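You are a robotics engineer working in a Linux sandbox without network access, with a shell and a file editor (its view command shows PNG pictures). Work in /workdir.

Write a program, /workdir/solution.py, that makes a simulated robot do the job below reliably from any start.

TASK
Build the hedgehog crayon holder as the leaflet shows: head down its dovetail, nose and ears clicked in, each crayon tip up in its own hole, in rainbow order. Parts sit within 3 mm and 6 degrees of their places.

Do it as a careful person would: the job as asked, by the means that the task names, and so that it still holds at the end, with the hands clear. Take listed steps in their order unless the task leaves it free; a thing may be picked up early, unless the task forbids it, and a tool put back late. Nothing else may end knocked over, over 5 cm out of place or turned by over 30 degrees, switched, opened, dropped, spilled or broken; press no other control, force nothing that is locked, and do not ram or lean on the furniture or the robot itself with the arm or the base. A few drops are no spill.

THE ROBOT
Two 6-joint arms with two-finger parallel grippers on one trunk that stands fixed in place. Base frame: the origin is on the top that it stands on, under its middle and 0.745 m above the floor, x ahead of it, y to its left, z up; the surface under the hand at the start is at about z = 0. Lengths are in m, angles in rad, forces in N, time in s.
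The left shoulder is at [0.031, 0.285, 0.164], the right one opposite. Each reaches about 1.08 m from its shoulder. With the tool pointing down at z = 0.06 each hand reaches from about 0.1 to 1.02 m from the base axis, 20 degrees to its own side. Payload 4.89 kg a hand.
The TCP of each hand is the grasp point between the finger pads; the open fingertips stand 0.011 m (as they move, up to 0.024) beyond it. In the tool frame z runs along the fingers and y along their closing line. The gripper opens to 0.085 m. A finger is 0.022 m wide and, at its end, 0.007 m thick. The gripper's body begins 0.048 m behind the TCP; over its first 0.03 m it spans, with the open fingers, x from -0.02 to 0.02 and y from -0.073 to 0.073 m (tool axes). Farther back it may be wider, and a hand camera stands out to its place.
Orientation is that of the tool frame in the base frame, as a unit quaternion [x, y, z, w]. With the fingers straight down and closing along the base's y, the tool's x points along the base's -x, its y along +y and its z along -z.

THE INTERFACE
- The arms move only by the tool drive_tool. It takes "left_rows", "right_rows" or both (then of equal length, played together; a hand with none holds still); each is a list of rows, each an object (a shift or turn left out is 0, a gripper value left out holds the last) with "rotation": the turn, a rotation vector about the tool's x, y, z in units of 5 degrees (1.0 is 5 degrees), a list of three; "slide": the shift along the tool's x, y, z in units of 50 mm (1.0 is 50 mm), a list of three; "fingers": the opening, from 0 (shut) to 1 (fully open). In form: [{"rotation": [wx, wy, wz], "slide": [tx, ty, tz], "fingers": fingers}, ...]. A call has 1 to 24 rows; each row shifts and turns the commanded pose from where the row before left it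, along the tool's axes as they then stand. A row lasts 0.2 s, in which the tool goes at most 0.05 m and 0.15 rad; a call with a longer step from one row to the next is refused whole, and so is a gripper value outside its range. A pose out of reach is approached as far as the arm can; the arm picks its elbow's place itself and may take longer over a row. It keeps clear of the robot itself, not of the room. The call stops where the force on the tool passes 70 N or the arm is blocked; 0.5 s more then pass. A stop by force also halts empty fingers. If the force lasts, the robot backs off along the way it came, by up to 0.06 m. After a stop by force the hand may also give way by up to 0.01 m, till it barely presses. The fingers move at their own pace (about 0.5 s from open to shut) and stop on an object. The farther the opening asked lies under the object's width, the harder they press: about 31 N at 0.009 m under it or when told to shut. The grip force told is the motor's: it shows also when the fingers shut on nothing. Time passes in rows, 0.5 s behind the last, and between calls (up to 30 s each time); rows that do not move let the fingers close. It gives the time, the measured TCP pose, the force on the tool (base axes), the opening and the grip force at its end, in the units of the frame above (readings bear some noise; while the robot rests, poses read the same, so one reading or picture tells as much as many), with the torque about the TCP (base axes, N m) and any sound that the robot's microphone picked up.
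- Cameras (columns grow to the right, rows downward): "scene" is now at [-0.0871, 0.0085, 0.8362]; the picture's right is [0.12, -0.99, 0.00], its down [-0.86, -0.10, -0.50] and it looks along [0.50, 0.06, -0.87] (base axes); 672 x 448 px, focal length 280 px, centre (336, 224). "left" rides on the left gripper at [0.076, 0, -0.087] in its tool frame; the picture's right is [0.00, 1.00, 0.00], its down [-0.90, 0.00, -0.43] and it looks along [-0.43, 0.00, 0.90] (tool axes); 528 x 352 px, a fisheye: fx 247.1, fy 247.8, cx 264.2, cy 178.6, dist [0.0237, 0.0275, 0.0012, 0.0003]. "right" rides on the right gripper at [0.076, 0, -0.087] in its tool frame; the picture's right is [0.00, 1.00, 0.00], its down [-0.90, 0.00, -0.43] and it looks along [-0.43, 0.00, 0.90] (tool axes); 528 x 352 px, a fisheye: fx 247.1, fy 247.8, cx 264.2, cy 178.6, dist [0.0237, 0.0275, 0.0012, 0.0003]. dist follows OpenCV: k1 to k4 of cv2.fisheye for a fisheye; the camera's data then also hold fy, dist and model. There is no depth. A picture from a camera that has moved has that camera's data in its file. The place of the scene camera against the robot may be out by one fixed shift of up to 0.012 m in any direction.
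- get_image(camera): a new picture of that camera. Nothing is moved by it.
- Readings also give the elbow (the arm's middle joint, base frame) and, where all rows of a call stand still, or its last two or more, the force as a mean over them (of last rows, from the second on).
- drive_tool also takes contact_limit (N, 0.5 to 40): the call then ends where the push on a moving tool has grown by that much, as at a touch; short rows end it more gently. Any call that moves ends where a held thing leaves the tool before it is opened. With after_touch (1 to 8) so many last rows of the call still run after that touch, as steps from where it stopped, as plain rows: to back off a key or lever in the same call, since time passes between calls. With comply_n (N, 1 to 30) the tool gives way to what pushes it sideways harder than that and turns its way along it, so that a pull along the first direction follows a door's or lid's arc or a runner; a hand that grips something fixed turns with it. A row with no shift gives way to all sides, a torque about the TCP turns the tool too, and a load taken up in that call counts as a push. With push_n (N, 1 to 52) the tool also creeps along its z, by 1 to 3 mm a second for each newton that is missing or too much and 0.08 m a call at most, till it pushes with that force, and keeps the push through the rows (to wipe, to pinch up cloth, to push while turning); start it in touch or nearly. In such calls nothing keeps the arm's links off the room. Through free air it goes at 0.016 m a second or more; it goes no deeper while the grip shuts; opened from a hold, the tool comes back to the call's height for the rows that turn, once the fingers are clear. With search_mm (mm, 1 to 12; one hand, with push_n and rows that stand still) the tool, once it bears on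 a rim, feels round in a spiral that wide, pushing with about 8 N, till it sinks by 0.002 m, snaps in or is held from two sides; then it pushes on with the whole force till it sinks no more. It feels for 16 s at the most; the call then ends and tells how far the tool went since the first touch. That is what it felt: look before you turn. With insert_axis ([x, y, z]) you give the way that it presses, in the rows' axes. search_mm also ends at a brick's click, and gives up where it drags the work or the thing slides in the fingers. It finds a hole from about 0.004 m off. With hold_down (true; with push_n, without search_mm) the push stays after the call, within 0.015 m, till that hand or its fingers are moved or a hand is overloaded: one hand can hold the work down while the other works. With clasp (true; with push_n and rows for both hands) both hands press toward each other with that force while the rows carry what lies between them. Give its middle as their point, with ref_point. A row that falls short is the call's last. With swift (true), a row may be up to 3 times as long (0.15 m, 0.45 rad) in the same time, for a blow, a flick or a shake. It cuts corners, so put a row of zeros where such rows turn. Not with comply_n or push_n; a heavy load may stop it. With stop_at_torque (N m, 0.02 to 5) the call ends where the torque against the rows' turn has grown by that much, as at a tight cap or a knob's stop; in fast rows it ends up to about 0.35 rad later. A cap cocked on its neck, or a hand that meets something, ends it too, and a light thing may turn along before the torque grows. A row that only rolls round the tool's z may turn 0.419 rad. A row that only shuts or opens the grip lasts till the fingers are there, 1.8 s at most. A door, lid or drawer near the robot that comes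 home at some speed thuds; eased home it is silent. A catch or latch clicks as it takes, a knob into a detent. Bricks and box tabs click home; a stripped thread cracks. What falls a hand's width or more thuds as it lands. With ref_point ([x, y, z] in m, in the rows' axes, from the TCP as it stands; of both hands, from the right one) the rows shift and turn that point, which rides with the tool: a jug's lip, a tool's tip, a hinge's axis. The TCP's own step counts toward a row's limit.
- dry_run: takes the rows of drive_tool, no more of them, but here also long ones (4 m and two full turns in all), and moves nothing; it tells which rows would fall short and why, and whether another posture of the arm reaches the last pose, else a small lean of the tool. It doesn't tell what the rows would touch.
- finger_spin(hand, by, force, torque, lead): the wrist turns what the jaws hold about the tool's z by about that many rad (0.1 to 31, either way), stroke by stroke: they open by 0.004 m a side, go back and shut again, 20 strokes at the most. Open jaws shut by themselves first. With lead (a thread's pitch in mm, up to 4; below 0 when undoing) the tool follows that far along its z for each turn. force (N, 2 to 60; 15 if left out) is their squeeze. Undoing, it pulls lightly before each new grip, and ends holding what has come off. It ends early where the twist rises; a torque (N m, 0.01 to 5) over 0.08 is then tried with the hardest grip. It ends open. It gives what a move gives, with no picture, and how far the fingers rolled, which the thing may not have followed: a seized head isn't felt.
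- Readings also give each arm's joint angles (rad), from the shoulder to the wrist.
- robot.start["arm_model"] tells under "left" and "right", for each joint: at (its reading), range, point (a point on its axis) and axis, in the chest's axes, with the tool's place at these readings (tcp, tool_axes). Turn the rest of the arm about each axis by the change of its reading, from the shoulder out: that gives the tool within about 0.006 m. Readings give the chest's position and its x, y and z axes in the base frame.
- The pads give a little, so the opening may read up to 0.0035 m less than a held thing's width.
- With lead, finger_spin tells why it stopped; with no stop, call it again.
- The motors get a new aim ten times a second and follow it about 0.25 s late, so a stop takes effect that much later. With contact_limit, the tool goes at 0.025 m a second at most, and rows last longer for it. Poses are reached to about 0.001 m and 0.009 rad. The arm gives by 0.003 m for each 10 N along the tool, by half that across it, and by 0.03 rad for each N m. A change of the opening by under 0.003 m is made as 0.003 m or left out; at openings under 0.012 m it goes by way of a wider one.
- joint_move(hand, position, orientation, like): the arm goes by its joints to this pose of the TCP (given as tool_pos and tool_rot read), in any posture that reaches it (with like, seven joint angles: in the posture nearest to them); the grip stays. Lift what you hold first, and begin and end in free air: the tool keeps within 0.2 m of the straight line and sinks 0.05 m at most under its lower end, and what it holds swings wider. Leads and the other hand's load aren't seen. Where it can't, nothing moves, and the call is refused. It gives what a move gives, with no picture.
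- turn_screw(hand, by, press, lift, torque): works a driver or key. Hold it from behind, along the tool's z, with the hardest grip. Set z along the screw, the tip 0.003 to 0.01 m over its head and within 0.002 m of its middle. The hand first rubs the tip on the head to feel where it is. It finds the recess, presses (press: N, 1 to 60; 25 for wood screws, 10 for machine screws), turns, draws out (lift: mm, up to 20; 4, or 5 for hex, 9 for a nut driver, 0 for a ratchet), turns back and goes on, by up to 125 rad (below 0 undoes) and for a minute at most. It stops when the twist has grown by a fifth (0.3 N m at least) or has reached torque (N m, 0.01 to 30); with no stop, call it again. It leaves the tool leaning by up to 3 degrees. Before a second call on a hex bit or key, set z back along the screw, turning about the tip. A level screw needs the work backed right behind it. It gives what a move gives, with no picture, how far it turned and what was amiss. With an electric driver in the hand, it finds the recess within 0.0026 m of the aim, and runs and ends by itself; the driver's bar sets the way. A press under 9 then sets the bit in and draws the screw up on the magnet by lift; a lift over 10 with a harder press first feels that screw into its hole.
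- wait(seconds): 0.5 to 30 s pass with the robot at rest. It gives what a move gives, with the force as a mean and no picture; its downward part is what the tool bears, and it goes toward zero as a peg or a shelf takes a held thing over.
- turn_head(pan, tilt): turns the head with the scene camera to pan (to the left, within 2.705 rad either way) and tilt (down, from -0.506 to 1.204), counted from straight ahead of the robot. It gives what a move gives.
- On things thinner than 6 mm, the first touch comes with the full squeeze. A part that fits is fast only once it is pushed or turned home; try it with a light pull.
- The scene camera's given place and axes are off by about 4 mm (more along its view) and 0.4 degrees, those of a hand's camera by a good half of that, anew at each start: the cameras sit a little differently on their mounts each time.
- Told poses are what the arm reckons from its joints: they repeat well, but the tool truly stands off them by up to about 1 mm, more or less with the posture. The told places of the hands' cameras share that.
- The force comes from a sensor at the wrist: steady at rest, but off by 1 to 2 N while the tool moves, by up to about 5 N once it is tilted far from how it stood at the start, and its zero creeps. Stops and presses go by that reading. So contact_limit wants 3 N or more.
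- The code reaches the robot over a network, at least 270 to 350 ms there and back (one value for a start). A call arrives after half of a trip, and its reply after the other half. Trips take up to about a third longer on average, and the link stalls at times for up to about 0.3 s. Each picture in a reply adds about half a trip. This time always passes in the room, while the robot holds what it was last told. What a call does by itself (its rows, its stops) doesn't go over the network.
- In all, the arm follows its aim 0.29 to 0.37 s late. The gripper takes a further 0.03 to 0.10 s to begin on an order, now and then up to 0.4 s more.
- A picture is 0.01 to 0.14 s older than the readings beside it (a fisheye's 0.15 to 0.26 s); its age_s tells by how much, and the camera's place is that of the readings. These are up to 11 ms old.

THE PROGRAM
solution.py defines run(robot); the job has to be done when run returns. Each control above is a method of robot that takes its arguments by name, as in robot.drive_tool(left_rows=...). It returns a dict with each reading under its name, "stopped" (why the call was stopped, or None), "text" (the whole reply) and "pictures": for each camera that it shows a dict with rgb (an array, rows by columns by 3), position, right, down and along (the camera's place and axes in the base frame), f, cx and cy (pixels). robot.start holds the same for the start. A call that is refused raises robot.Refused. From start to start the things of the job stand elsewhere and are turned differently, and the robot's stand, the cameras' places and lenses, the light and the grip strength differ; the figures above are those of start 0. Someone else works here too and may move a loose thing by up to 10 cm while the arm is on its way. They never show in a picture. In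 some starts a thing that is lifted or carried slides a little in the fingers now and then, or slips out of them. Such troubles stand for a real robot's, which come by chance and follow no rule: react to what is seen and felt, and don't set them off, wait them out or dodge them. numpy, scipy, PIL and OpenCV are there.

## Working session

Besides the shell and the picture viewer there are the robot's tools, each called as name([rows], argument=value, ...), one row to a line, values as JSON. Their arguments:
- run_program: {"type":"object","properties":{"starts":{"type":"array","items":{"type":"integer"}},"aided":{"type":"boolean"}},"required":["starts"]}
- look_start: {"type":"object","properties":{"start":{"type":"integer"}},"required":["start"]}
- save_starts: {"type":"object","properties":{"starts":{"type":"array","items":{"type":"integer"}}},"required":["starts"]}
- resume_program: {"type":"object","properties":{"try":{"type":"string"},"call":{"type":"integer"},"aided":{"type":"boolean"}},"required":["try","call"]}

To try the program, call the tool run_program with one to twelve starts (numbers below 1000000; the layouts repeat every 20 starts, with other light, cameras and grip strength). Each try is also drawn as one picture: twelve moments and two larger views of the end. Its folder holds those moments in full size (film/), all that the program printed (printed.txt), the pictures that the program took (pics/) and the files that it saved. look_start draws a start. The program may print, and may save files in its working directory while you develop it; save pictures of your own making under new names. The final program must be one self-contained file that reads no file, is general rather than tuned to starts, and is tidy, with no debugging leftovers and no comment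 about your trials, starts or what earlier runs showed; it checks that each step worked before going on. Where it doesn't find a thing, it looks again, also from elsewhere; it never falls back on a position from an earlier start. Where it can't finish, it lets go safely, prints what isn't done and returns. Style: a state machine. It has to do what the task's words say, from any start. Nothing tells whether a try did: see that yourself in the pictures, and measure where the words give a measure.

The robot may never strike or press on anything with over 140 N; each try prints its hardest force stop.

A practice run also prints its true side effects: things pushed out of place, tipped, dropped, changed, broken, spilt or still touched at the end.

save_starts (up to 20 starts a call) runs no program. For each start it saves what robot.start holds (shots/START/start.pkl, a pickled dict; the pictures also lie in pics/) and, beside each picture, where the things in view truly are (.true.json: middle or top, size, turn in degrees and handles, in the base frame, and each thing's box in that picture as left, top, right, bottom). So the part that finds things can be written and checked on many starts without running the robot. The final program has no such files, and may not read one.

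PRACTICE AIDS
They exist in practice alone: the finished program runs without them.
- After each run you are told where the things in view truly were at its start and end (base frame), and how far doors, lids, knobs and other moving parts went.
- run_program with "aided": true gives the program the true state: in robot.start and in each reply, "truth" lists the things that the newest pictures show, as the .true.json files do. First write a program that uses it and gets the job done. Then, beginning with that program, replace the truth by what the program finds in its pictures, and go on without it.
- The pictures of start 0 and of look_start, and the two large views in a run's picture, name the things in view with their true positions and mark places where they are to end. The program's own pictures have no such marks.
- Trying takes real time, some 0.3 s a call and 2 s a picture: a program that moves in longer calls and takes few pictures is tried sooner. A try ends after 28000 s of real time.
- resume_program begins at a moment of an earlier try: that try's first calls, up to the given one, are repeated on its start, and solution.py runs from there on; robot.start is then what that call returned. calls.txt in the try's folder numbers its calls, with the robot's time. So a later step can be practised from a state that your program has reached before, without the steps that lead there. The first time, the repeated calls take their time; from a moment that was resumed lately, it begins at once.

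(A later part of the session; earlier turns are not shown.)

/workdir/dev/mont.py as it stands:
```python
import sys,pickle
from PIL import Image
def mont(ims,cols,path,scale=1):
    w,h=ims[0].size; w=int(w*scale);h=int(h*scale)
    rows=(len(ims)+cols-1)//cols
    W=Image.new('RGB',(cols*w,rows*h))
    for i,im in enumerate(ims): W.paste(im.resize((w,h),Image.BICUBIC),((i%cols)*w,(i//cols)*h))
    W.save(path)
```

run_program(starts=[80,81,82,83,84,85,86,87,88,89,91,98], aided=true)

```text
start 80: the program ran to its end; ended at 863 s after 388 calls; force stops 0; side effects: none; picture: runs/032_start80/film.png
truly, at the start (base frame, m): hedgehog head middle [0.389, 0.122, 0.029], turned 57.0 degrees; red jumbo crayon middle [0.41, -0.202, 0.053], turned -90.0 degrees; orange jumbo crayon middle [0.31, -0.248, 0.053], turned -90.0 degrees; yellow jumbo crayon middle [0.41, -0.294, 0.053], turned -90.0 degrees; green jumbo crayon middle [0.31, -0.156, 0.053], turned -90.0 degrees; teal jumbo crayon middle [0.31, -0.294, 0.053], turned -90.0 degrees; blue jumbo crayon middle [0.41, -0.248, 0.053], turned -90.0 degrees; purple jumbo crayon middle [0.31, -0.202, 0.053], turned -90.0 degrees; pink jumbo crayon middle [0.41, -0.156, 0.053], turned -90.0 degrees; hedgehog nose middle [0.305, 0.341, 0.016], turned 93.0 degrees; hedgehog ear middle [0.313, 0.114, 0.016], turned 139.0 degrees; hedgehog ear middle [0.48, 0.18, 0.016], turned -58.0 degrees; hedgehog leaflet middle [0.638, 0.0, 0.133], turned -89.0 degrees; hedgehog body middle [0.365, -0.029, 0.038], turned -90.0 degrees; hedgehog kit board middle [0.345, 0.0, 0.013], turned -90.0 degrees
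truly, at the end (base frame, m): hedgehog head middle [0.367, 0.07, 0.029], turned -91.0 degrees; red jumbo crayon middle [0.34, 0.016, 0.083], turned -91.0 degrees; orange jumbo crayon middle [0.34, -0.019, 0.085], turned -91.0 degrees; yellow jumbo crayon middle [0.34, -0.052, 0.08], turned -90.0 degrees; green jumbo crayon middle [0.343, -0.084, 0.068], turned -87.0 degrees; teal jumbo crayon middle [0.392, 0.014, 0.083], turned -89.0 degrees; blue jumbo crayon middle [0.391, -0.02, 0.085], turned -92.0 degrees; purple jumbo crayon middle [0.389, -0.053, 0.08], turned -93.0 degrees; pink jumbo crayon middle [0.386, -0.085, 0.068], turned -95.0 degrees; hedgehog nose middle [0.367, 0.097, 0.028], turned 88.0 degrees; hedgehog ear middle [0.353, 0.053, 0.052], turned 120.0 degrees; hedgehog ear middle [0.38, 0.052, 0.052], turned 59.0 degrees
The hedgehog is built. 0 troubles

start 81: the program ran to its end; ended at 880 s after 383 calls; force stops 0; side effects: none; picture: runs/032_start81/film.png
truly, at the start (base frame, m): hedgehog head middle [0.324, 0.201, 0.029], turned -40.0 degrees; red jumbo crayon middle [0.36, -0.202, 0.053], turned -90.0 degrees; orange jumbo crayon middle [0.26, -0.248, 0.053], turned -90.0 degrees; yellow jumbo crayon middle [0.36, -0.294, 0.053], turned -90.0 degrees; green jumbo crayon middle [0.26, -0.156, 0.053], turned -90.0 degrees; teal jumbo crayon middle [0.26, -0.294, 0.053], turned -90.0 degrees; blue jumbo crayon middle [0.36, -0.248, 0.053], turned -90.0 degrees; purple jumbo crayon middle [0.26, -0.202, 0.053], turned -90.0 degrees; pink jumbo crayon middle [0.36, -0.156, 0.053], turned -90.0 degrees; hedgehog nose middle [0.255, 0.28, 0.016], turned -171.0 degrees; hedgehog ear middle [0.447, 0.001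, 0.016], turned -110.0 degrees; hedgehog ear middle [0.325, 0.113, 0.016], turned -155.0 degrees; hedgehog leaflet middle [0.585, 0.0, 0.133], turned -90.0 degrees; hedgehog body middle [0.315, -0.029, 0.038], turned -90.0 degrees; hedgehog kit board middle [0.295, 0.0, 0.013], turned -90.0 degrees
truly, at the end (base frame, m): hedgehog head middle [0.315, 0.073, 0.029], turned -92.0 degrees; red jumbo crayon middle [0.288, 0.018, 0.083], turned -91.0 degrees; orange jumbo crayon middle [0.288, -0.016, 0.085], turned -91.0 degrees; yellow jumbo crayon middle [0.288, -0.049, 0.08], turned -90.0 degrees; green jumbo crayon middle [0.291, -0.081, 0.068], turned -87.0 degrees; teal jumbo crayon middle [0.339, 0.017, 0.083], turned -89.0 degrees; blue jumbo crayon middle [0.339, -0.017, 0.085], turned -91.0 degrees; purple jumbo crayon middle [0.337, -0.05, 0.08], turned -91.0 degrees; pink jumbo crayon middle [0.335, -0.081, 0.068], turned -104.0 degrees; hedgehog nose middle [0.316, 0.1, 0.028], turned 89.0 degrees; hedgehog ear middle [0.328, 0.055, 0.052], turned 59.0 degrees; hedgehog ear middle [0.301, 0.056, 0.052], turned 117.0 degrees
The hedgehog is built. 0 troubles

start 82: the program ran to its end; ended at 881 s after 405 calls; force stops 0; side effects: none; picture: runs/032_start82/film.png
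truly, at the start (base frame, m): hedgehog head middle [0.391, 0.155, 0.029], turned 31.0 degrees; red jumbo crayon middle [0.36, -0.202, 0.053], turned -90.0 degrees; orange jumbo crayon middle [0.26, -0.248, 0.053], turned -90.0 degrees; yellow jumbo crayon middle [0.36, -0.294, 0.053], turned -90.0 degrees; green jumbo crayon middle [0.26, -0.156, 0.053], turned -90.0 degrees; teal jumbo crayon middle [0.26, -0.294, 0.053], turned -90.0 degrees; blue jumbo crayon middle [0.36, -0.248, 0.053], turned -90.0 degrees; purple jumbo crayon middle [0.26, -0.202, 0.053], turned -90.0 degrees; pink jumbo crayon middle [0.36, -0.156, 0.053], turned -90.0 degrees; hedgehog nose middle [0.293, 0.307, 0.016], turned -21.0 degrees; hedgehog ear middle [0.312, 0.129, 0.016], turned -70.0 degrees; hedgehog ear middle [0.306, 0.174, 0.016], turned 14.0 degrees; hedgehog leaflet middle [0.593, 0.015, 0.133], turned -89.0 degrees; hedgehog body middle [0.315, -0.029, 0.038], turned -90.0 degrees
truly, at the end (base frame, m): hedgehog head middle [0.317, 0.071, 0.029], turned -90.0 degrees; red jumbo crayon middle [0.292, 0.016, 0.083], turned -91.0 degrees; orange jumbo crayon middle [0.292, -0.017, 0.085], turned -90.0 degrees; yellow jumbo crayon middle [0.293, -0.051, 0.08], turned -89.0 degrees; green jumbo crayon middle [0.296, -0.082, 0.069], turned -89.0 degrees; teal jumbo crayon middle [0.343, 0.017, 0.083], turned -88.0 degrees; blue jumbo crayon middle [0.344, -0.017, 0.085], turned -91.0 degrees; purple jumbo crayon middle [0.342, -0.051, 0.08], turned -92.0 degrees; pink jumbo crayon middle [0.339, -0.082, 0.068], turned -95.0 degrees; hedgehog nose middle [0.317, 0.099, 0.028], turned 90.0 degrees; hedgehog ear middle [0.304, 0.054, 0.052], turned 117.0 degrees; hedgehog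 ear middle [0.331, 0.054, 0.052], turned 61.0 degrees
The hedgehog is built. 0 troubles

start 83: the program ran to its end; ended at 973 s after 406 calls; force stops 0; side effects: none; picture: runs/032_start83/film.png
truly, at the start (base frame, m): hedgehog head middle [0.397, 0.249, 0.029], turned 168.0 degrees; red jumbo crayon middle [0.36, -0.152, 0.053], turned -90.0 degrees; orange jumbo crayon middle [0.26, -0.198, 0.053], turned -90.0 degrees; yellow jumbo crayon middle [0.36, -0.244, 0.053], turned -90.0 degrees; green jumbo crayon middle [0.26, -0.106, 0.053], turned -90.0 degrees; teal jumbo crayon middle [0.26, -0.244, 0.053], turned -90.0 degrees; blue jumbo crayon middle [0.36, -0.198, 0.053], turned -90.0 degrees; purple jumbo crayon middle [0.26, -0.152, 0.053], turned -90.0 degrees; pink jumbo crayon middle [0.36, -0.106, 0.053], turned -90.0 degrees; hedgehog nose middle [0.308, 0.28, 0.016], turned 13.0 degrees; hedgehog ear middle [0.359, 0.154, 0.016], turned 160.0 degrees; hedgehog ear middle [0.313, 0.231, 0.016], turned 33.0 degrees; hedgehog leaflet middle [0.594, -0.028, 0.133], turned -89.0 degrees; hedgehog body middle [0.315, 0.021, 0.038], turned -90.0 degrees; hedgehog kit board middle [0.295, 0.05, 0.013], turned -90.0 degrees
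truly, at the end (base frame, m): hedgehog head middle [0.314, 0.125, 0.029], turned -89.0 degrees; red jumbo crayon middle [0.289, 0.07, 0.083], turned -89.0 degrees; orange jumbo crayon middle [0.289, 0.036, 0.085], turned -89.0 degrees; yellow jumbo crayon middle [0.291, 0.003, 0.08], turned -88.0 degrees; green jumbo crayon middle [0.294, -0.028, 0.068], turned -87.0 degrees; teal jumbo crayon middle [0.34, 0.071, 0.083], turned -87.0 degrees; blue jumbo crayon middle [0.341, 0.037, 0.085], turned -90.0 degrees; purple jumbo crayon middle [0.34, 0.004, 0.08], turned -91.0 degrees; pink jumbo crayon middle [0.337, -0.028, 0.068], turned -94.0 degrees; hedgehog nose middle [0.314, 0.153, 0.028], turned 62.0 degrees; hedgehog ear middle [0.301, 0.108, 0.052], turned 91.0 degrees; hedgehog ear middle [0.328, 0.108, 0.052], turned 61.0 degrees
The hedgehog is built. 0 troubles

start 84: the program ran to its end; ended at 1003 s after 443 calls; force stops 0; side effects: none; picture: runs/032_start84/film.png
truly, at the start (base frame, m): hedgehog head middle [0.443, 0.204, 0.029], turned 61.0 degrees; red jumbo crayon middle [0.41, -0.102, 0.053], turned -90.0 degrees; orange jumbo crayon middle [0.31, -0.148, 0.053], turned -90.0 degrees; yellow jumbo crayon middle [0.41, -0.194, 0.053], turned -90.0 degrees; green jumbo crayon middle [0.31, -0.056, 0.053], turned -90.0 degrees; teal jumbo crayon middle [0.31, -0.194, 0.053], turned -90.0 degrees; blue jumbo crayon middle [0.41, -0.148, 0.053], turned -90.0 degrees; purple jumbo crayon middle [0.31, -0.102, 0.053], turned -90.0 degrees; pink jumbo crayon middle [0.41, -0.056, 0.053], turned -90.0 degrees; hedgehog nose middle [0.307, 0.402, 0.016], turned -100.0 degrees; hedgehog ear middle [0.474, 0.135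, 0.016], turned -21.0 degrees; hedgehog ear middle [0.318, 0.181, 0.016], turned -20.0 degrees; hedgehog leaflet middle [0.644, 0.073, 0.133], turned -90.0 degrees; hedgehog body middle [0.365, 0.071, 0.038], turned -90.0 degrees; hedgehog kit board middle [0.345, 0.1, 0.013], turned -90.0 degrees
truly, at the end (base frame, m): hedgehog head middle [0.366, 0.169, 0.029], turned -91.0 degrees; red jumbo crayon middle [0.34, 0.115, 0.083], turned -92.0 degrees; orange jumbo crayon middle [0.339, 0.081, 0.085], turned -91.0 degrees; yellow jumbo crayon middle [0.341, 0.047, 0.08], turned -90.0 degrees; green jumbo crayon middle [0.342, 0.016, 0.068], turned -88.0 degrees; teal jumbo crayon middle [0.391, 0.114, 0.083], turned -92.0 degrees; blue jumbo crayon middle [0.391, 0.08, 0.085], turned -92.0 degrees; purple jumbo crayon middle [0.389, 0.047, 0.08], turned -93.0 degrees; pink jumbo crayon middle [0.385, 0.015, 0.068], turned -96.0 degrees; hedgehog nose middle [0.366, 0.197, 0.028], turned 89.0 degrees; hedgehog ear middle [0.379, 0.151, 0.052], turned 57.0 degrees; hedgehog ear middle [0.352, 0.152, 0.052], turned 90.0 degrees
The hedgehog is built. 1 troubles

start 85: the program ran to its end; ended at 900 s after 387 calls; force stops 0; side effects: none; picture: runs/032_start85/film.png
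truly, at the start (base frame, m): hedgehog head middle [0.398, 0.239, 0.029], turned -49.0 degrees; red jumbo crayon middle [0.41, -0.102, 0.053], turned -90.0 degrees; orange jumbo crayon middle [0.31, -0.148, 0.053], turned -90.0 degrees; yellow jumbo crayon middle [0.41, -0.194, 0.053], turned -90.0 degrees; green jumbo crayon middle [0.31, -0.056, 0.053], turned -90.0 degrees; teal jumbo crayon middle [0.31, -0.194, 0.053], turned -90.0 degrees; blue jumbo crayon middle [0.41, -0.148, 0.053], turned -90.0 degrees; purple jumbo crayon middle [0.31, -0.102, 0.053], turned -90.0 degrees; pink jumbo crayon middle [0.41, -0.056, 0.053], turned -90.0 degrees; hedgehog nose middle [0.293, 0.177, 0.016], turned -154.0 degrees; hedgehog ear middle [0.351, 0.317, 0.016], turned 133.0 degrees; hedgehog ear middle [0.487, 0.314, 0.016], turned 97.0 degrees; hedgehog leaflet middle [0.635, 0.128, 0.133], turned -88.0 degrees; hedgehog body middle [0.365, 0.072, 0.038], turned -90.0 degrees; hedgehog kit board middle [0.345, 0.1, 0.013], turned -90.0 degrees
truly, at the end (base frame, m): hedgehog head middle [0.364, 0.175, 0.029], turned -88.0 degrees; red jumbo crayon middle [0.341, 0.119, 0.083], turned -88.0 degrees; orange jumbo crayon middle [0.341, 0.085, 0.085], turned -88.0 degrees; yellow jumbo crayon middle [0.344, 0.052, 0.08], turned -87.0 degrees; green jumbo crayon middle [0.348, 0.02, 0.068], turned -85.0 degrees; teal jumbo crayon middle [0.392, 0.121, 0.083], turned -86.0 degrees; blue jumbo crayon middle [0.393, 0.087, 0.085], turned -89.0 degrees; purple jumbo crayon middle [0.393, 0.053, 0.08], turned -91.0 degrees; pink jumbo crayon middle [0.391, 0.021, 0.068], turned -93.0 degrees; hedgehog nose middle [0.363, 0.202, 0.028], turned 92.0 degrees; hedgehog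 ear middle [0.351, 0.157, 0.052], turned 92.0 degrees; hedgehog ear middle [0.378, 0.158, 0.052], turned 62.0 degrees
The hedgehog is built. 0 troubles

start 86: the program ran to its end; ended at 927 s after 413 calls; force stops 0; side effects: none; picture: runs/032_start86/film.png
truly, at the start (base frame, m): hedgehog head middle [0.419, 0.191, 0.029], turned 92.0 degrees; red jumbo crayon middle [0.41, -0.202, 0.053], turned -90.0 degrees; orange jumbo crayon middle [0.31, -0.248, 0.053], turned -90.0 degrees; yellow jumbo crayon middle [0.41, -0.294, 0.053], turned -90.0 degrees; green jumbo crayon middle [0.31, -0.156, 0.053], turned -90.0 degrees; teal jumbo crayon middle [0.31, -0.294, 0.053], turned -90.0 degrees; blue jumbo crayon middle [0.41, -0.248, 0.053], turned -90.0 degrees; purple jumbo crayon middle [0.31, -0.202, 0.053], turned -90.0 degrees; pink jumbo crayon middle [0.41, -0.156, 0.053], turned -90.0 degrees; hedgehog nose middle [0.399, 0.272, 0.016], turned 148.0 degrees; hedgehog ear middle [0.409, 0.065, 0.016], turned 124.0 degrees; hedgehog ear middle [0.478, -0.001, 0.016], turned -54.0 degrees; hedgehog leaflet middle [0.645, 0.087, 0.133], turned -89.0 degrees; hedgehog body middle [0.365, -0.029, 0.038], turned -90.0 degrees; hedgehog kit board middle [0.345, 0.0, 0.013], turned -90.0 degrees
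truly, at the end (base frame, m): hedgehog head middle [0.366, 0.072, 0.029], turned -90.0 degrees; red jumbo crayon middle [0.34, 0.017, 0.083], turned -91.0 degrees; orange jumbo crayon middle [0.34, -0.016, 0.085], turned -90.0 degrees; yellow jumbo crayon middle [0.342, -0.05, 0.08], turned -89.0 degrees; green jumbo crayon middle [0.344, -0.081, 0.069], turned -88.0 degrees; teal jumbo crayon middle [0.392, 0.017, 0.083], turned -88.0 degrees; blue jumbo crayon middle [0.392, -0.017, 0.085], turned -90.0 degrees; purple jumbo crayon middle [0.39, -0.05, 0.08], turned -93.0 degrees; pink jumbo crayon middle [0.387, -0.082, 0.068], turned -95.0 degrees; hedgehog nose middle [0.366, 0.1, 0.028], turned 90.0 degrees; hedgehog ear middle [0.379, 0.055, 0.052], turned 62.0 degrees; hedgehog ear middle [0.352, 0.055, 0.052], turned 120.0 degrees
The hedgehog is built. 0 troubles

start 87: the program ran to its end; ended at 1155 s after 497 calls; force stops 0; side effects: none; picture: runs/032_start87/film.png
truly, at the start (base frame, m): hedgehog head middle [0.387, 0.179, 0.029], turned 122.0 degrees; red jumbo crayon middle [0.41, -0.202, 0.053], turned -90.0 degrees; orange jumbo crayon middle [0.31, -0.248, 0.053], turned -90.0 degrees; yellow jumbo crayon middle [0.41, -0.294, 0.053], turned -90.0 degrees; green jumbo crayon middle [0.31, -0.156, 0.053], turned -90.0 degrees; teal jumbo crayon middle [0.31, -0.294, 0.053], turned -90.0 degrees; blue jumbo crayon middle [0.41, -0.248, 0.053], turned -90.0 degrees; purple jumbo crayon middle [0.31, -0.202, 0.053], turned -90.0 degrees; pink jumbo crayon middle [0.41, -0.156, 0.053], turned -90.0 degrees; hedgehog nose middle [0.351, 0.335, 0.016], turned -76.0 degrees; hedgehog ear middle [0.464, 0.124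, 0.016], turned -36.0 degrees; hedgehog ear middle [0.469, 0.038, 0.016], turned -48.0 degrees; hedgehog leaflet middle [0.645, 0.058, 0.133], turned -90.0 degrees; hedgehog body middle [0.365, -0.028, 0.038], turned -90.0 degrees
truly, at the end (base frame, m): hedgehog head middle [0.366, 0.072, 0.029], turned -90.0 degrees; red jumbo crayon middle [0.34, 0.018, 0.083], turned -92.0 degrees; orange jumbo crayon middle [0.34, -0.017, 0.085], turned -91.0 degrees; yellow jumbo crayon middle [0.342, -0.049, 0.08], turned -89.0 degrees; green jumbo crayon middle [0.344, -0.081, 0.068], turned -86.0 degrees; teal jumbo crayon middle [0.392, 0.018, 0.083], turned -89.0 degrees; blue jumbo crayon middle [0.391, -0.016, 0.085], turned -90.0 degrees; purple jumbo crayon middle [0.39, -0.05, 0.08], turned -93.0 degrees; pink jumbo crayon middle [0.387, -0.081, 0.068], turned -95.0 degrees; hedgehog nose middle [0.366, 0.1, 0.028], turned 31.0 degrees; hedgehog ear middle [0.353, 0.055, 0.052], turned 120.0 degrees; hedgehog ear middle [0.38, 0.055, 0.052], turned 59.0 degrees
The hedgehog is built. 2 troubles

start 88: the program ran to its end; ended at 887 s after 378 calls; force stops 0; side effects: none; picture: runs/032_start88/film.png
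truly, at the start (base frame, m): hedgehog head middle [0.332, 0.25, 0.029], turned 69.0 degrees; red jumbo crayon middle [0.36, -0.102, 0.053], turned -90.0 degrees; orange jumbo crayon middle [0.26, -0.148, 0.053], turned -90.0 degrees; yellow jumbo crayon middle [0.36, -0.194, 0.053], turned -90.0 degrees; green jumbo crayon middle [0.26, -0.056, 0.053], turned -90.0 degrees; teal jumbo crayon middle [0.26, -0.194, 0.053], turned -90.0 degrees; blue jumbo crayon middle [0.36, -0.148, 0.053], turned -90.0 degrees; purple jumbo crayon middle [0.26, -0.102, 0.053], turned -90.0 degrees; pink jumbo crayon middle [0.36, -0.056, 0.053], turned -90.0 degrees; hedgehog nose middle [0.316, 0.335, 0.016], turned -138.0 degrees; hedgehog ear middle [0.398, 0.163, 0.016], turned 52.0 degrees; hedgehog ear middle [0.448, 0.144, 0.016], turned 166.0 degrees; hedgehog leaflet middle [0.592, 0.065, 0.133], turned -91.0 degrees; hedgehog body middle [0.315, 0.072, 0.038], turned -90.0 degrees
truly, at the end (base frame, m): hedgehog head middle [0.315, 0.171, 0.029], turned -90.0 degrees; red jumbo crayon middle [0.29, 0.116, 0.083], turned -148.0 degrees; orange jumbo crayon middle [0.29, 0.082, 0.085], turned -90.0 degrees; yellow jumbo crayon middle [0.292, 0.048, 0.08], turned -90.0 degrees; green jumbo crayon middle [0.294, 0.017, 0.068], turned -89.0 degrees; teal jumbo crayon middle [0.342, 0.116, 0.083], turned -88.0 degrees; blue jumbo crayon middle [0.342, 0.082, 0.085], turned -91.0 degrees; purple jumbo crayon middle [0.34, 0.049, 0.08], turned -92.0 degrees; pink jumbo crayon middle [0.337, 0.017, 0.068], turned -95.0 degrees; hedgehog nose middle [0.316, 0.198, 0.028], turned 58.0 degrees; hedgehog ear middle [0.302, 0.153, 0.052], turned 89.0 degrees; hedgehog ear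 middle [0.329, 0.153, 0.052], turned 56.0 degrees
The hedgehog is built. 0 troubles

start 89: the program ran to its end; ended at 802 s after 362 calls; force stops 0; side effects: none; picture: runs/032_start89/film.png
truly, at the start (base frame, m): hedgehog head middle [0.401, 0.141, 0.029], turned -125.0 degrees; red jumbo crayon middle [0.41, -0.202, 0.053], turned -90.0 degrees; orange jumbo crayon middle [0.31, -0.248, 0.053], turned -90.0 degrees; yellow jumbo crayon middle [0.41, -0.294, 0.053], turned -90.0 degrees; green jumbo crayon middle [0.31, -0.156, 0.053], turned -90.0 degrees; teal jumbo crayon middle [0.31, -0.294, 0.053], turned -90.0 degrees; blue jumbo crayon middle [0.41, -0.248, 0.053], turned -90.0 degrees; purple jumbo crayon middle [0.31, -0.202, 0.053], turned -90.0 degrees; pink jumbo crayon middle [0.41, -0.156, 0.053], turned -90.0 degrees; hedgehog nose middle [0.328, 0.314, 0.016], turned 179.0 degrees; hedgehog ear middle [0.448, 0.033, 0.016], turned -63.0 degrees; hedgehog ear middle [0.535, 0.082, 0.011], turned -107.0 degrees; hedgehog leaflet middle [0.639, -0.03, 0.133], turned -89.0 degrees; hedgehog body middle [0.365, -0.029, 0.038], turned -90.0 degrees; hedgehog kit board middle [0.345, 0.0, 0.013], turned -90.0 degrees
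truly, at the end (base frame, m): hedgehog head middle [0.365, 0.073, 0.029], turned -88.0 degrees; red jumbo crayon middle [0.34, 0.018, 0.083], turned -89.0 degrees; orange jumbo crayon middle [0.341, -0.016, 0.085], turned -88.0 degrees; yellow jumbo crayon middle [0.343, -0.049, 0.08], turned -87.0 degrees; green jumbo crayon middle [0.347, -0.081, 0.068], turned -86.0 degrees; teal jumbo crayon middle [0.392, 0.019, 0.083], turned -87.0 degrees; blue jumbo crayon middle [0.393, -0.015, 0.085], turned -90.0 degrees; purple jumbo crayon middle [0.392, -0.048, 0.08], turned -91.0 degrees; pink jumbo crayon middle [0.39, -0.08, 0.068], turned -85.0 degrees; hedgehog nose middle [0.364, 0.101, 0.028], turned 92.0 degrees; hedgehog ear middle [0.352, 0.056, 0.052], turned 123.0 degrees; hedgehog ear middle [0.379, 0.056, 0.052], turned -56.0 degrees
The hedgehog is built. 0 troubles

start 91: the program ran to its end; ended at 1167 s after 503 calls; force stops 0; side effects: none; picture: runs/032_start91/film.png
truly, at the start (base frame, m): hedgehog head middle [0.346, 0.26, 0.029], turned 155.0 degrees; red jumbo crayon middle [0.36, -0.152, 0.053], turned -90.0 degrees; orange jumbo crayon middle [0.26, -0.198, 0.053], turned -90.0 degrees; yellow jumbo crayon middle [0.36, -0.244, 0.053], turned -90.0 degrees; green jumbo crayon middle [0.26, -0.106, 0.053], turned -90.0 degrees; teal jumbo crayon middle [0.26, -0.244, 0.053], turned -90.0 degrees; blue jumbo crayon middle [0.36, -0.198, 0.053], turned -90.0 degrees; purple jumbo crayon middle [0.26, -0.152, 0.053], turned -90.0 degrees; pink jumbo crayon middle [0.36, -0.106, 0.053], turned -90.0 degrees; hedgehog nose middle [0.255, 0.119, 0.016], turned 155.0 degrees; hedgehog ear middle [0.33, 0.13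, 0.016], turned -11.0 degrees; hedgehog ear middle [0.369, 0.186, 0.016], turned -23.0 degrees; hedgehog leaflet middle [0.585, 0.072, 0.133], turned -88.0 degrees; hedgehog body middle [0.315, 0.021, 0.038], turned -90.0 degrees; hedgehog kit board middle [0.295, 0.05, 0.013], turned -90.0 degrees
truly, at the end (base frame, m): hedgehog head middle [0.316, 0.122, 0.029], turned -91.0 degrees; red jumbo crayon middle [0.289, 0.068, 0.083], turned -92.0 degrees; orange jumbo crayon middle [0.288, 0.034, 0.085], turned -90.0 degrees; yellow jumbo crayon middle [0.289, 0.001, 0.08], turned -90.0 degrees; green jumbo crayon middle [0.291, -0.031, 0.068], turned -88.0 degrees; teal jumbo crayon middle [0.341, 0.067, 0.083], turned -89.0 degrees; blue jumbo crayon middle [0.34, 0.033, 0.085], turned -93.0 degrees; purple jumbo crayon middle [0.338, 0.0, 0.08], turned -93.0 degrees; pink jumbo crayon middle [0.334, -0.032, 0.068], turned -96.0 degrees; hedgehog nose middle [0.317, 0.15, 0.028], turned -150.0 degrees; hedgehog ear middle [0.303, 0.105, 0.052], turned 28.0 degrees; hedgehog ear middle [0.33, 0.105, 0.052], turned 58.0 degrees
The hedgehog is built. 2 troubles

start 98: the program ran to its end; ended at 1005 s after 424 calls; force stops 0; side effects: none; picture: runs/032_start98/film.png
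truly, at the start (base frame, m): hedgehog head middle [0.423, 0.134, 0.029], turned 76.0 degrees; red jumbo crayon middle [0.36, -0.152, 0.053], turned -90.0 degrees; orange jumbo crayon middle [0.26, -0.198, 0.053], turned -90.0 degrees; yellow jumbo crayon middle [0.36, -0.244, 0.053], turned -90.0 degrees; green jumbo crayon middle [0.26, -0.106, 0.053], turned -90.0 degrees; teal jumbo crayon middle [0.26, -0.244, 0.053], turned -90.0 degrees; blue jumbo crayon middle [0.36, -0.198, 0.053], turned -90.0 degrees; purple jumbo crayon middle [0.26, -0.152, 0.053], turned -90.0 degrees; pink jumbo crayon middle [0.36, -0.106, 0.053], turned -90.0 degrees; hedgehog nose middle [0.4, 0.339, 0.016], turned 158.0 degrees; hedgehog ear middle [0.27, -0.075, 0.016], turned 60.0 degrees; hedgehog ear middle [0.439, -0.081, 0.016], turned -180.0 degrees; hedgehog leaflet middle [0.588, 0.078, 0.133], turned -91.0 degrees; hedgehog body middle [0.315, 0.021, 0.038], turned -90.0 degrees
truly, at the end (base frame, m): hedgehog head middle [0.314, 0.123, 0.029], turned -90.0 degrees; red jumbo crayon middle [0.288, 0.068, 0.083], turned -91.0 degrees; orange jumbo crayon middle [0.288, 0.034, 0.085], turned -89.0 degrees; yellow jumbo crayon middle [0.289, 0.0, 0.08], turned -89.0 degrees; green jumbo crayon middle [0.292, -0.031, 0.068], turned -88.0 degrees; teal jumbo crayon middle [0.34, 0.068, 0.083], turned -88.0 degrees; blue jumbo crayon middle [0.34, 0.033, 0.085], turned -91.0 degrees; purple jumbo crayon middle [0.338, 0.0, 0.08], turned -92.0 degrees; pink jumbo crayon middle [0.335, -0.031, 0.068], turned -95.0 degrees; hedgehog nose middle [0.314, 0.15, 0.028], turned 59.0 degrees; hedgehog ear middle [0.301, 0.105, 0.052], turned 88.0 degrees; hedgehog ear middle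 [0.328, 0.105, 0.052], turned 58.0 degrees
The hedgehog is built. 0 troubles
```

```bash
cd /workdir; grep -H '^!!' runs/032_*/dbg.txt | grep -v built | cut -c1-140; tail -qn1 runs/032_*/dbg.txt | tr '\n' ';'; python dev/s.py 032 | cut -c1-220 | head -70
```

```text
runs/032_start84/dbg.txt:!! left ear: the hand has no room at the part's place
runs/032_start87/dbg.txt:!! head: it slipped out of the fingers
runs/032_start87/dbg.txt:!! nose: it slipped out of the fingers
runs/032_start91/dbg.txt:!! nose: it is not seen where it was expected
runs/032_start91/dbg.txt:!! left ear: it slipped out of the fingers
cpu 110 calls 388;cpu 116 calls 383;cpu 117 calls 405;cpu 111 calls 406;cpu 135 calls 443;cpu 111 calls 387;cpu 119 calls 413;cpu 173 calls 497;cpu 106 calls 378;cpu 103 calls 362;cpu 183 calls 503;cpu 121 calls 424;== 032_start80
  head left 243 #96 | SURVEY CALIBRATE i l p(-1.7,-0.6,38.7) p(-1.8,0.3,39.6) p(-2.1,-1.7,0.2) v {body 0.15}
  nose left 305 #128 | i l p(-0.1,0.1,4.8) P20 v
  left ear left 415 #182 | i SET_ASIDE i l w9.4>7.0 p(-0.2,0.5,4.5) P20 v
  right ear left 526 #235 | i SET_ASIDE i l p(-0.1,-0.1,3.9) P20 v
  pink right 575 #256 | l p(0.2,0.0,1.8) v
  purple right 609 #273 | l p(-0.6,0.1,1.8) v
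  blue right 645 #290 | l p(-0.5,-0.1,2.4) v
  teal right 684 #308 | l p(-0.1,-0.1,1.7) v
  green right 718 #325 | l p(0.4,0.1,1.2) v
  yellow right 754 #342 | l p(0.1,0.3,1.9) v
  orange right 790 #359 | l hand[-0.71, -0.92, -1.71][0.0, -0.1, 0.0] p(-1.1,-0.2,2.3) v
  red right 827 #376 | l p(-0.2,0.1,1.7) v
   REVIEW <The hedgehog is built.@#376> cpu 110 calls 388
== 032_start81
  head left 275 #109 | SURVEY CALIBRATE i SET_ASIDE i l p(-1.4,-0.1,0.7) v {body 0.29}
  nose left 344 #142 | i l w10.5>8.3 p(-0.8,0.1,2.6) P20 v
  left ear left 415 #176 | i l p(-0.5,0.1,2.8) P20 v
  right ear left 532 #230 | i SET_ASIDE i l w8.9>6.2 p(0.5,-0.6,4.0) P20 v
  pink right 583 #251 | l p(-0.2,-0.5,1.3) v
  purple right 619 #268 | l p(-0.1,0.1,1.3) v
  blue right 656 #285 | l p(-0.3,-0.1,2.1) v
  teal right 697 #303 | l p(1.2,-0.3,2.0) v
  green right 732 #320 | l p(0.1,0.0,1.4) v
  yellow right 769 #337 | l p(-0.1,0.1,2.2) v
  orange right 805 #354 | l p(-0.4,0.1,1.6) v
  red right 843 #371 | l p(0.3,-0.1,1.1) v
   REVIEW <The hedgehog is built.@#371> cpu 116 calls 383
== 032_start82
  head left 261 #109 | SURVEY CALIBRATE i SET_ASIDE i l p(-1.5,-0.3,0.6) v {body 0.23}
  nose left 374 #163 | i SET_ASIDE i l hand[-0.0, 0.3, 1.63][-0.0, -0.0, -0.0] w9.7>6.4 p(0.0,0.4,2.5) P20 v
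  left ear left 442 #198 | i l w9.2>6.4 p(0.4,0.2,4.2) P20 v
  right ear left 550 #251 | i SET_ASIDE i l w9.1>7.2 p(-0.2,0.0,4.8) P20 v
  pink right 599 #272 | l p(0.1,0.5,2.1) v
  purple right 632 #289 | l p(0.5,-0.1,1.7) v
  blue right 666 #306 | l p(0.3,-0.0,1.8) v
  teal right 708 #325 | l w21.5>19.1 p(0.1,0.0,2.0) v
  green right 741 #342 | l p(0.2,0.4,1.7) v
  yellow right 775 #359 | l p(-0.3,0.3,1.9) v
  orange right 810 #376 | l p(0.7,0.1,1.8) v
  red right 846 #393 | l p(-0.7,-0.0,1.6) v
   REVIEW <The hedgehog is built.@#393> cpu 117 calls 405
== 032_start83
  head right 336 #123 | SURVEY CALIBRATE i SET_ASIDE i l p(-0.9,-0.4,0.0) v {body 0.21}
  nose left 483 #184 | i SET_ASIDE i l w9.7>7.3 p(-0.6,-0.2,2.2) P20 v
  left ear left 547 #217 | i l w9.5>6.7 p(-0.4,-0.6,6.7) P20 v
  right ear left 620 #250 | i l p(-0.1,-0.0,2.7) P20 v
  pink right 670 #271 | l p(0.2,-0.5,1.5) v
  purple right 705 #288 | l p(-0.8,0.3,2.0) v
  blue right 745 #306 | l w21.8>18.7 p(-0.8,0.7,2.0) v
  teal right 786 #324 | l p(-0.1,0.4,2.0) v
  green right 821 #341 | l p(-0.7,0.5,1.0) v
  yellow right 858 #358 | l p(0.3,0.1,2.1) v
  orange right 894 #375 | l p(0.1,0.3,2.2) v
  red right 932 #392 | l p(-0.7,0.0,0.9) v
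   REVIEW {head 0.45} <The hedgehog is built.@#392> cpu 111 calls 406
== 032_start84
  head left 270 #110 | SURVEY CALIBRATE i SET_ASIDE i l p(-1.2,-0.1,0.1) v {body 0.20}
  nose left 346 #144 | i l hand[0.0, -0.44, 2.25][-0.0, -0.0, -0.0] p(-0.3,0.0,3.2) P20 v
  left ear left 548 #235 | i l hand[0.0, -0.64, 1.83][-0.0, 0.0, 0.0] l <left ear: the hand has no room at the part's place@#165> PUT_BACK SURVEY i l hand[-0.0, -0.49, 1.83][0.0, 0.0, 0.0] w9.5>7.0 p(-0.4,0.4,6.1) P20 v
  right ear left 659 #288 | i SET_ASIDE i l w9.0>6.3 p(0.1,0.3,5.3) P20 v
  pink right 708 #309 | l p(0.5,-0.1,2.2) v
  purple right 743 #326 | l p(0.1,0.8,1.5) v
  blue right 779 #343 | l p(0.1,0.1,1.5) v
  teal right 818 #361 | l p(-0.2,0.4,2.0) v
  green right 852 #378 | l p(-0.2,0.4,0.9) v
  yellow right 888 #395 | l p(0.3,0.3,1.8) v
  orange right 924 #412 | l p(-0.3,0.4,1.3) v
  red right 962 #429 | l p(-0.5,-0.2,0.6) v
   REVIEW <The hedgehog is built.@#429> cpu 135 calls 443
```

View /workdir/runs/032_start87/film.png

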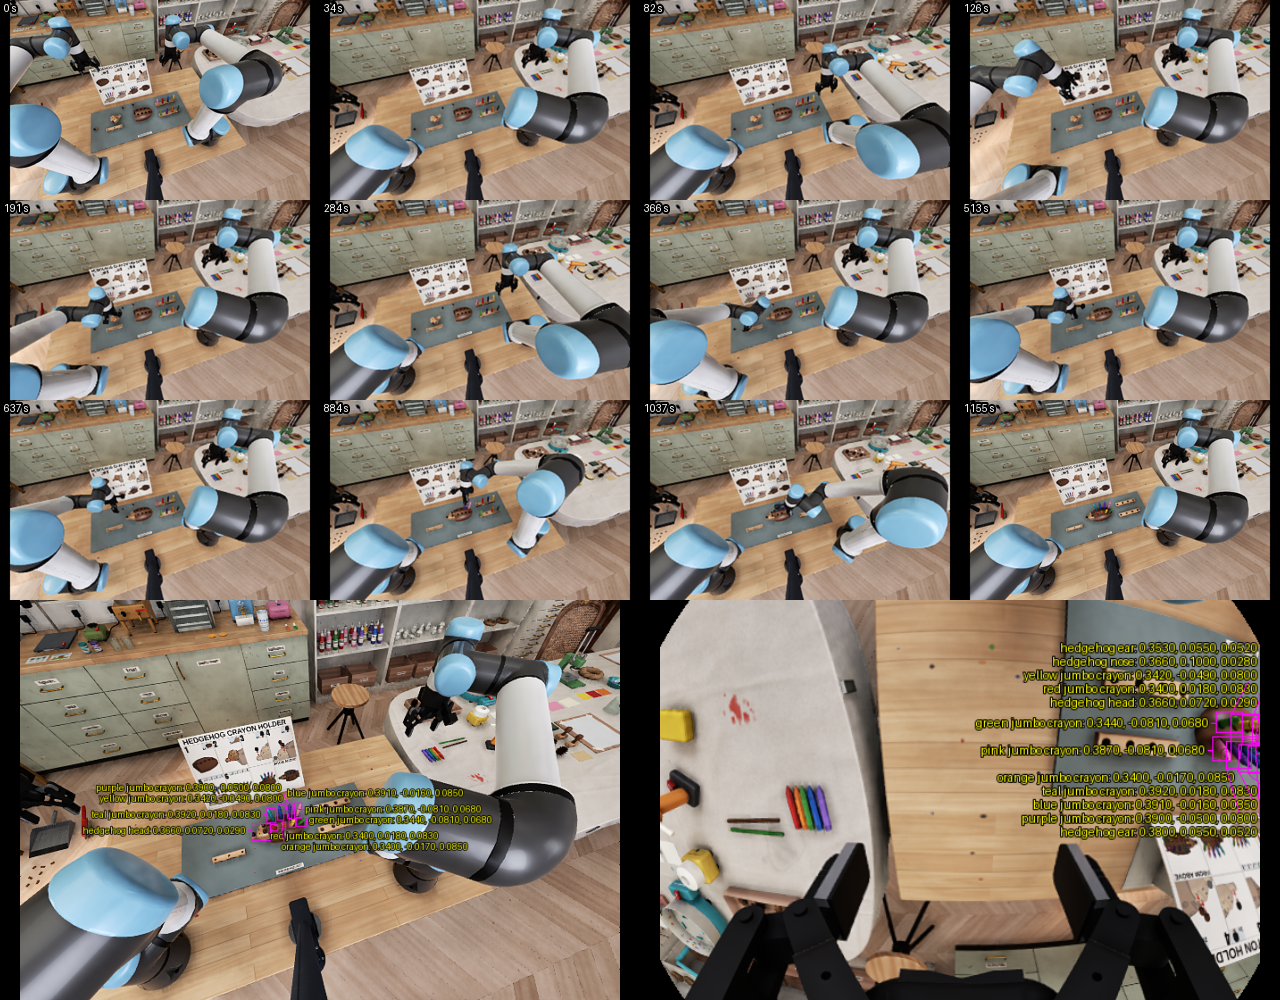

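```bash
cd /workdir; cat dev/leaf.py | head -30; ls v | head -40
```

```text
from geo import *
from mont import *
L=pickle.load(open('../runs/003_start0/log.pkl','rb'))
d,_,_=pickle.load(open('ba1.pkl','rb'))
cams=[Cam(r['pictures'][c],d) for n,c,r in L]
def rect(c,o,ex,ey,W,H,s):
    u,v=np.meshgrid((np.arange(W)-W/2)*s,(np.arange(H)-H/2)*s)
    uv=c.proj(o+u[...,None]*ex+v[...,None]*ey).astype(np.float32)
    return cv2.remap(c.rgb,uv[...,0],uv[...,1],cv2.INTER_CUBIC)
a=np.radians(55)
ims=[]
for i,y in ((5,-0.15),(6,-0.05),(8,0.15)):
    im=rect(cams[i],np.array([0.585,y,0.07]),np.array([0.015,-1,0]),-np.array([np.cos(a),0,np.sin(a)]),660,660,0.00018)
    ims.append(Image.fromarray(im))
mont(ims,3,'../v/a.png',1)
1.png
2.png
3.png
a.png
all.png
b.png
c.png
leaf.png
```

View /workdir/v/leaf.png

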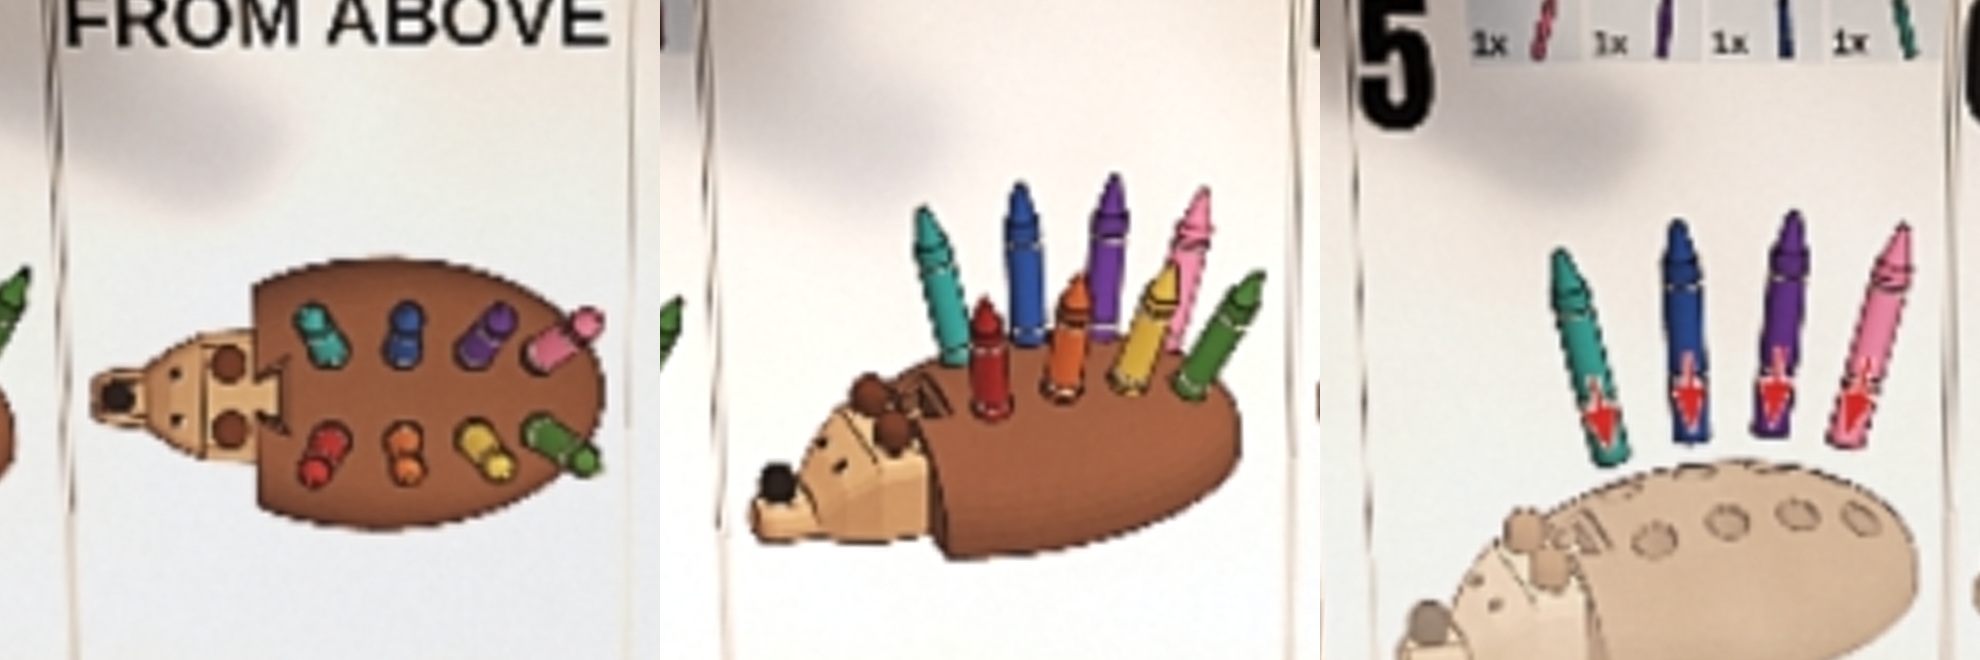

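```bash
cd /workdir/dev && python leaf.py; cd ..; ls -la v/a.png
```

```text
-rw-r--r-- 1 agent agent 911761 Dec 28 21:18 v/a.png
```

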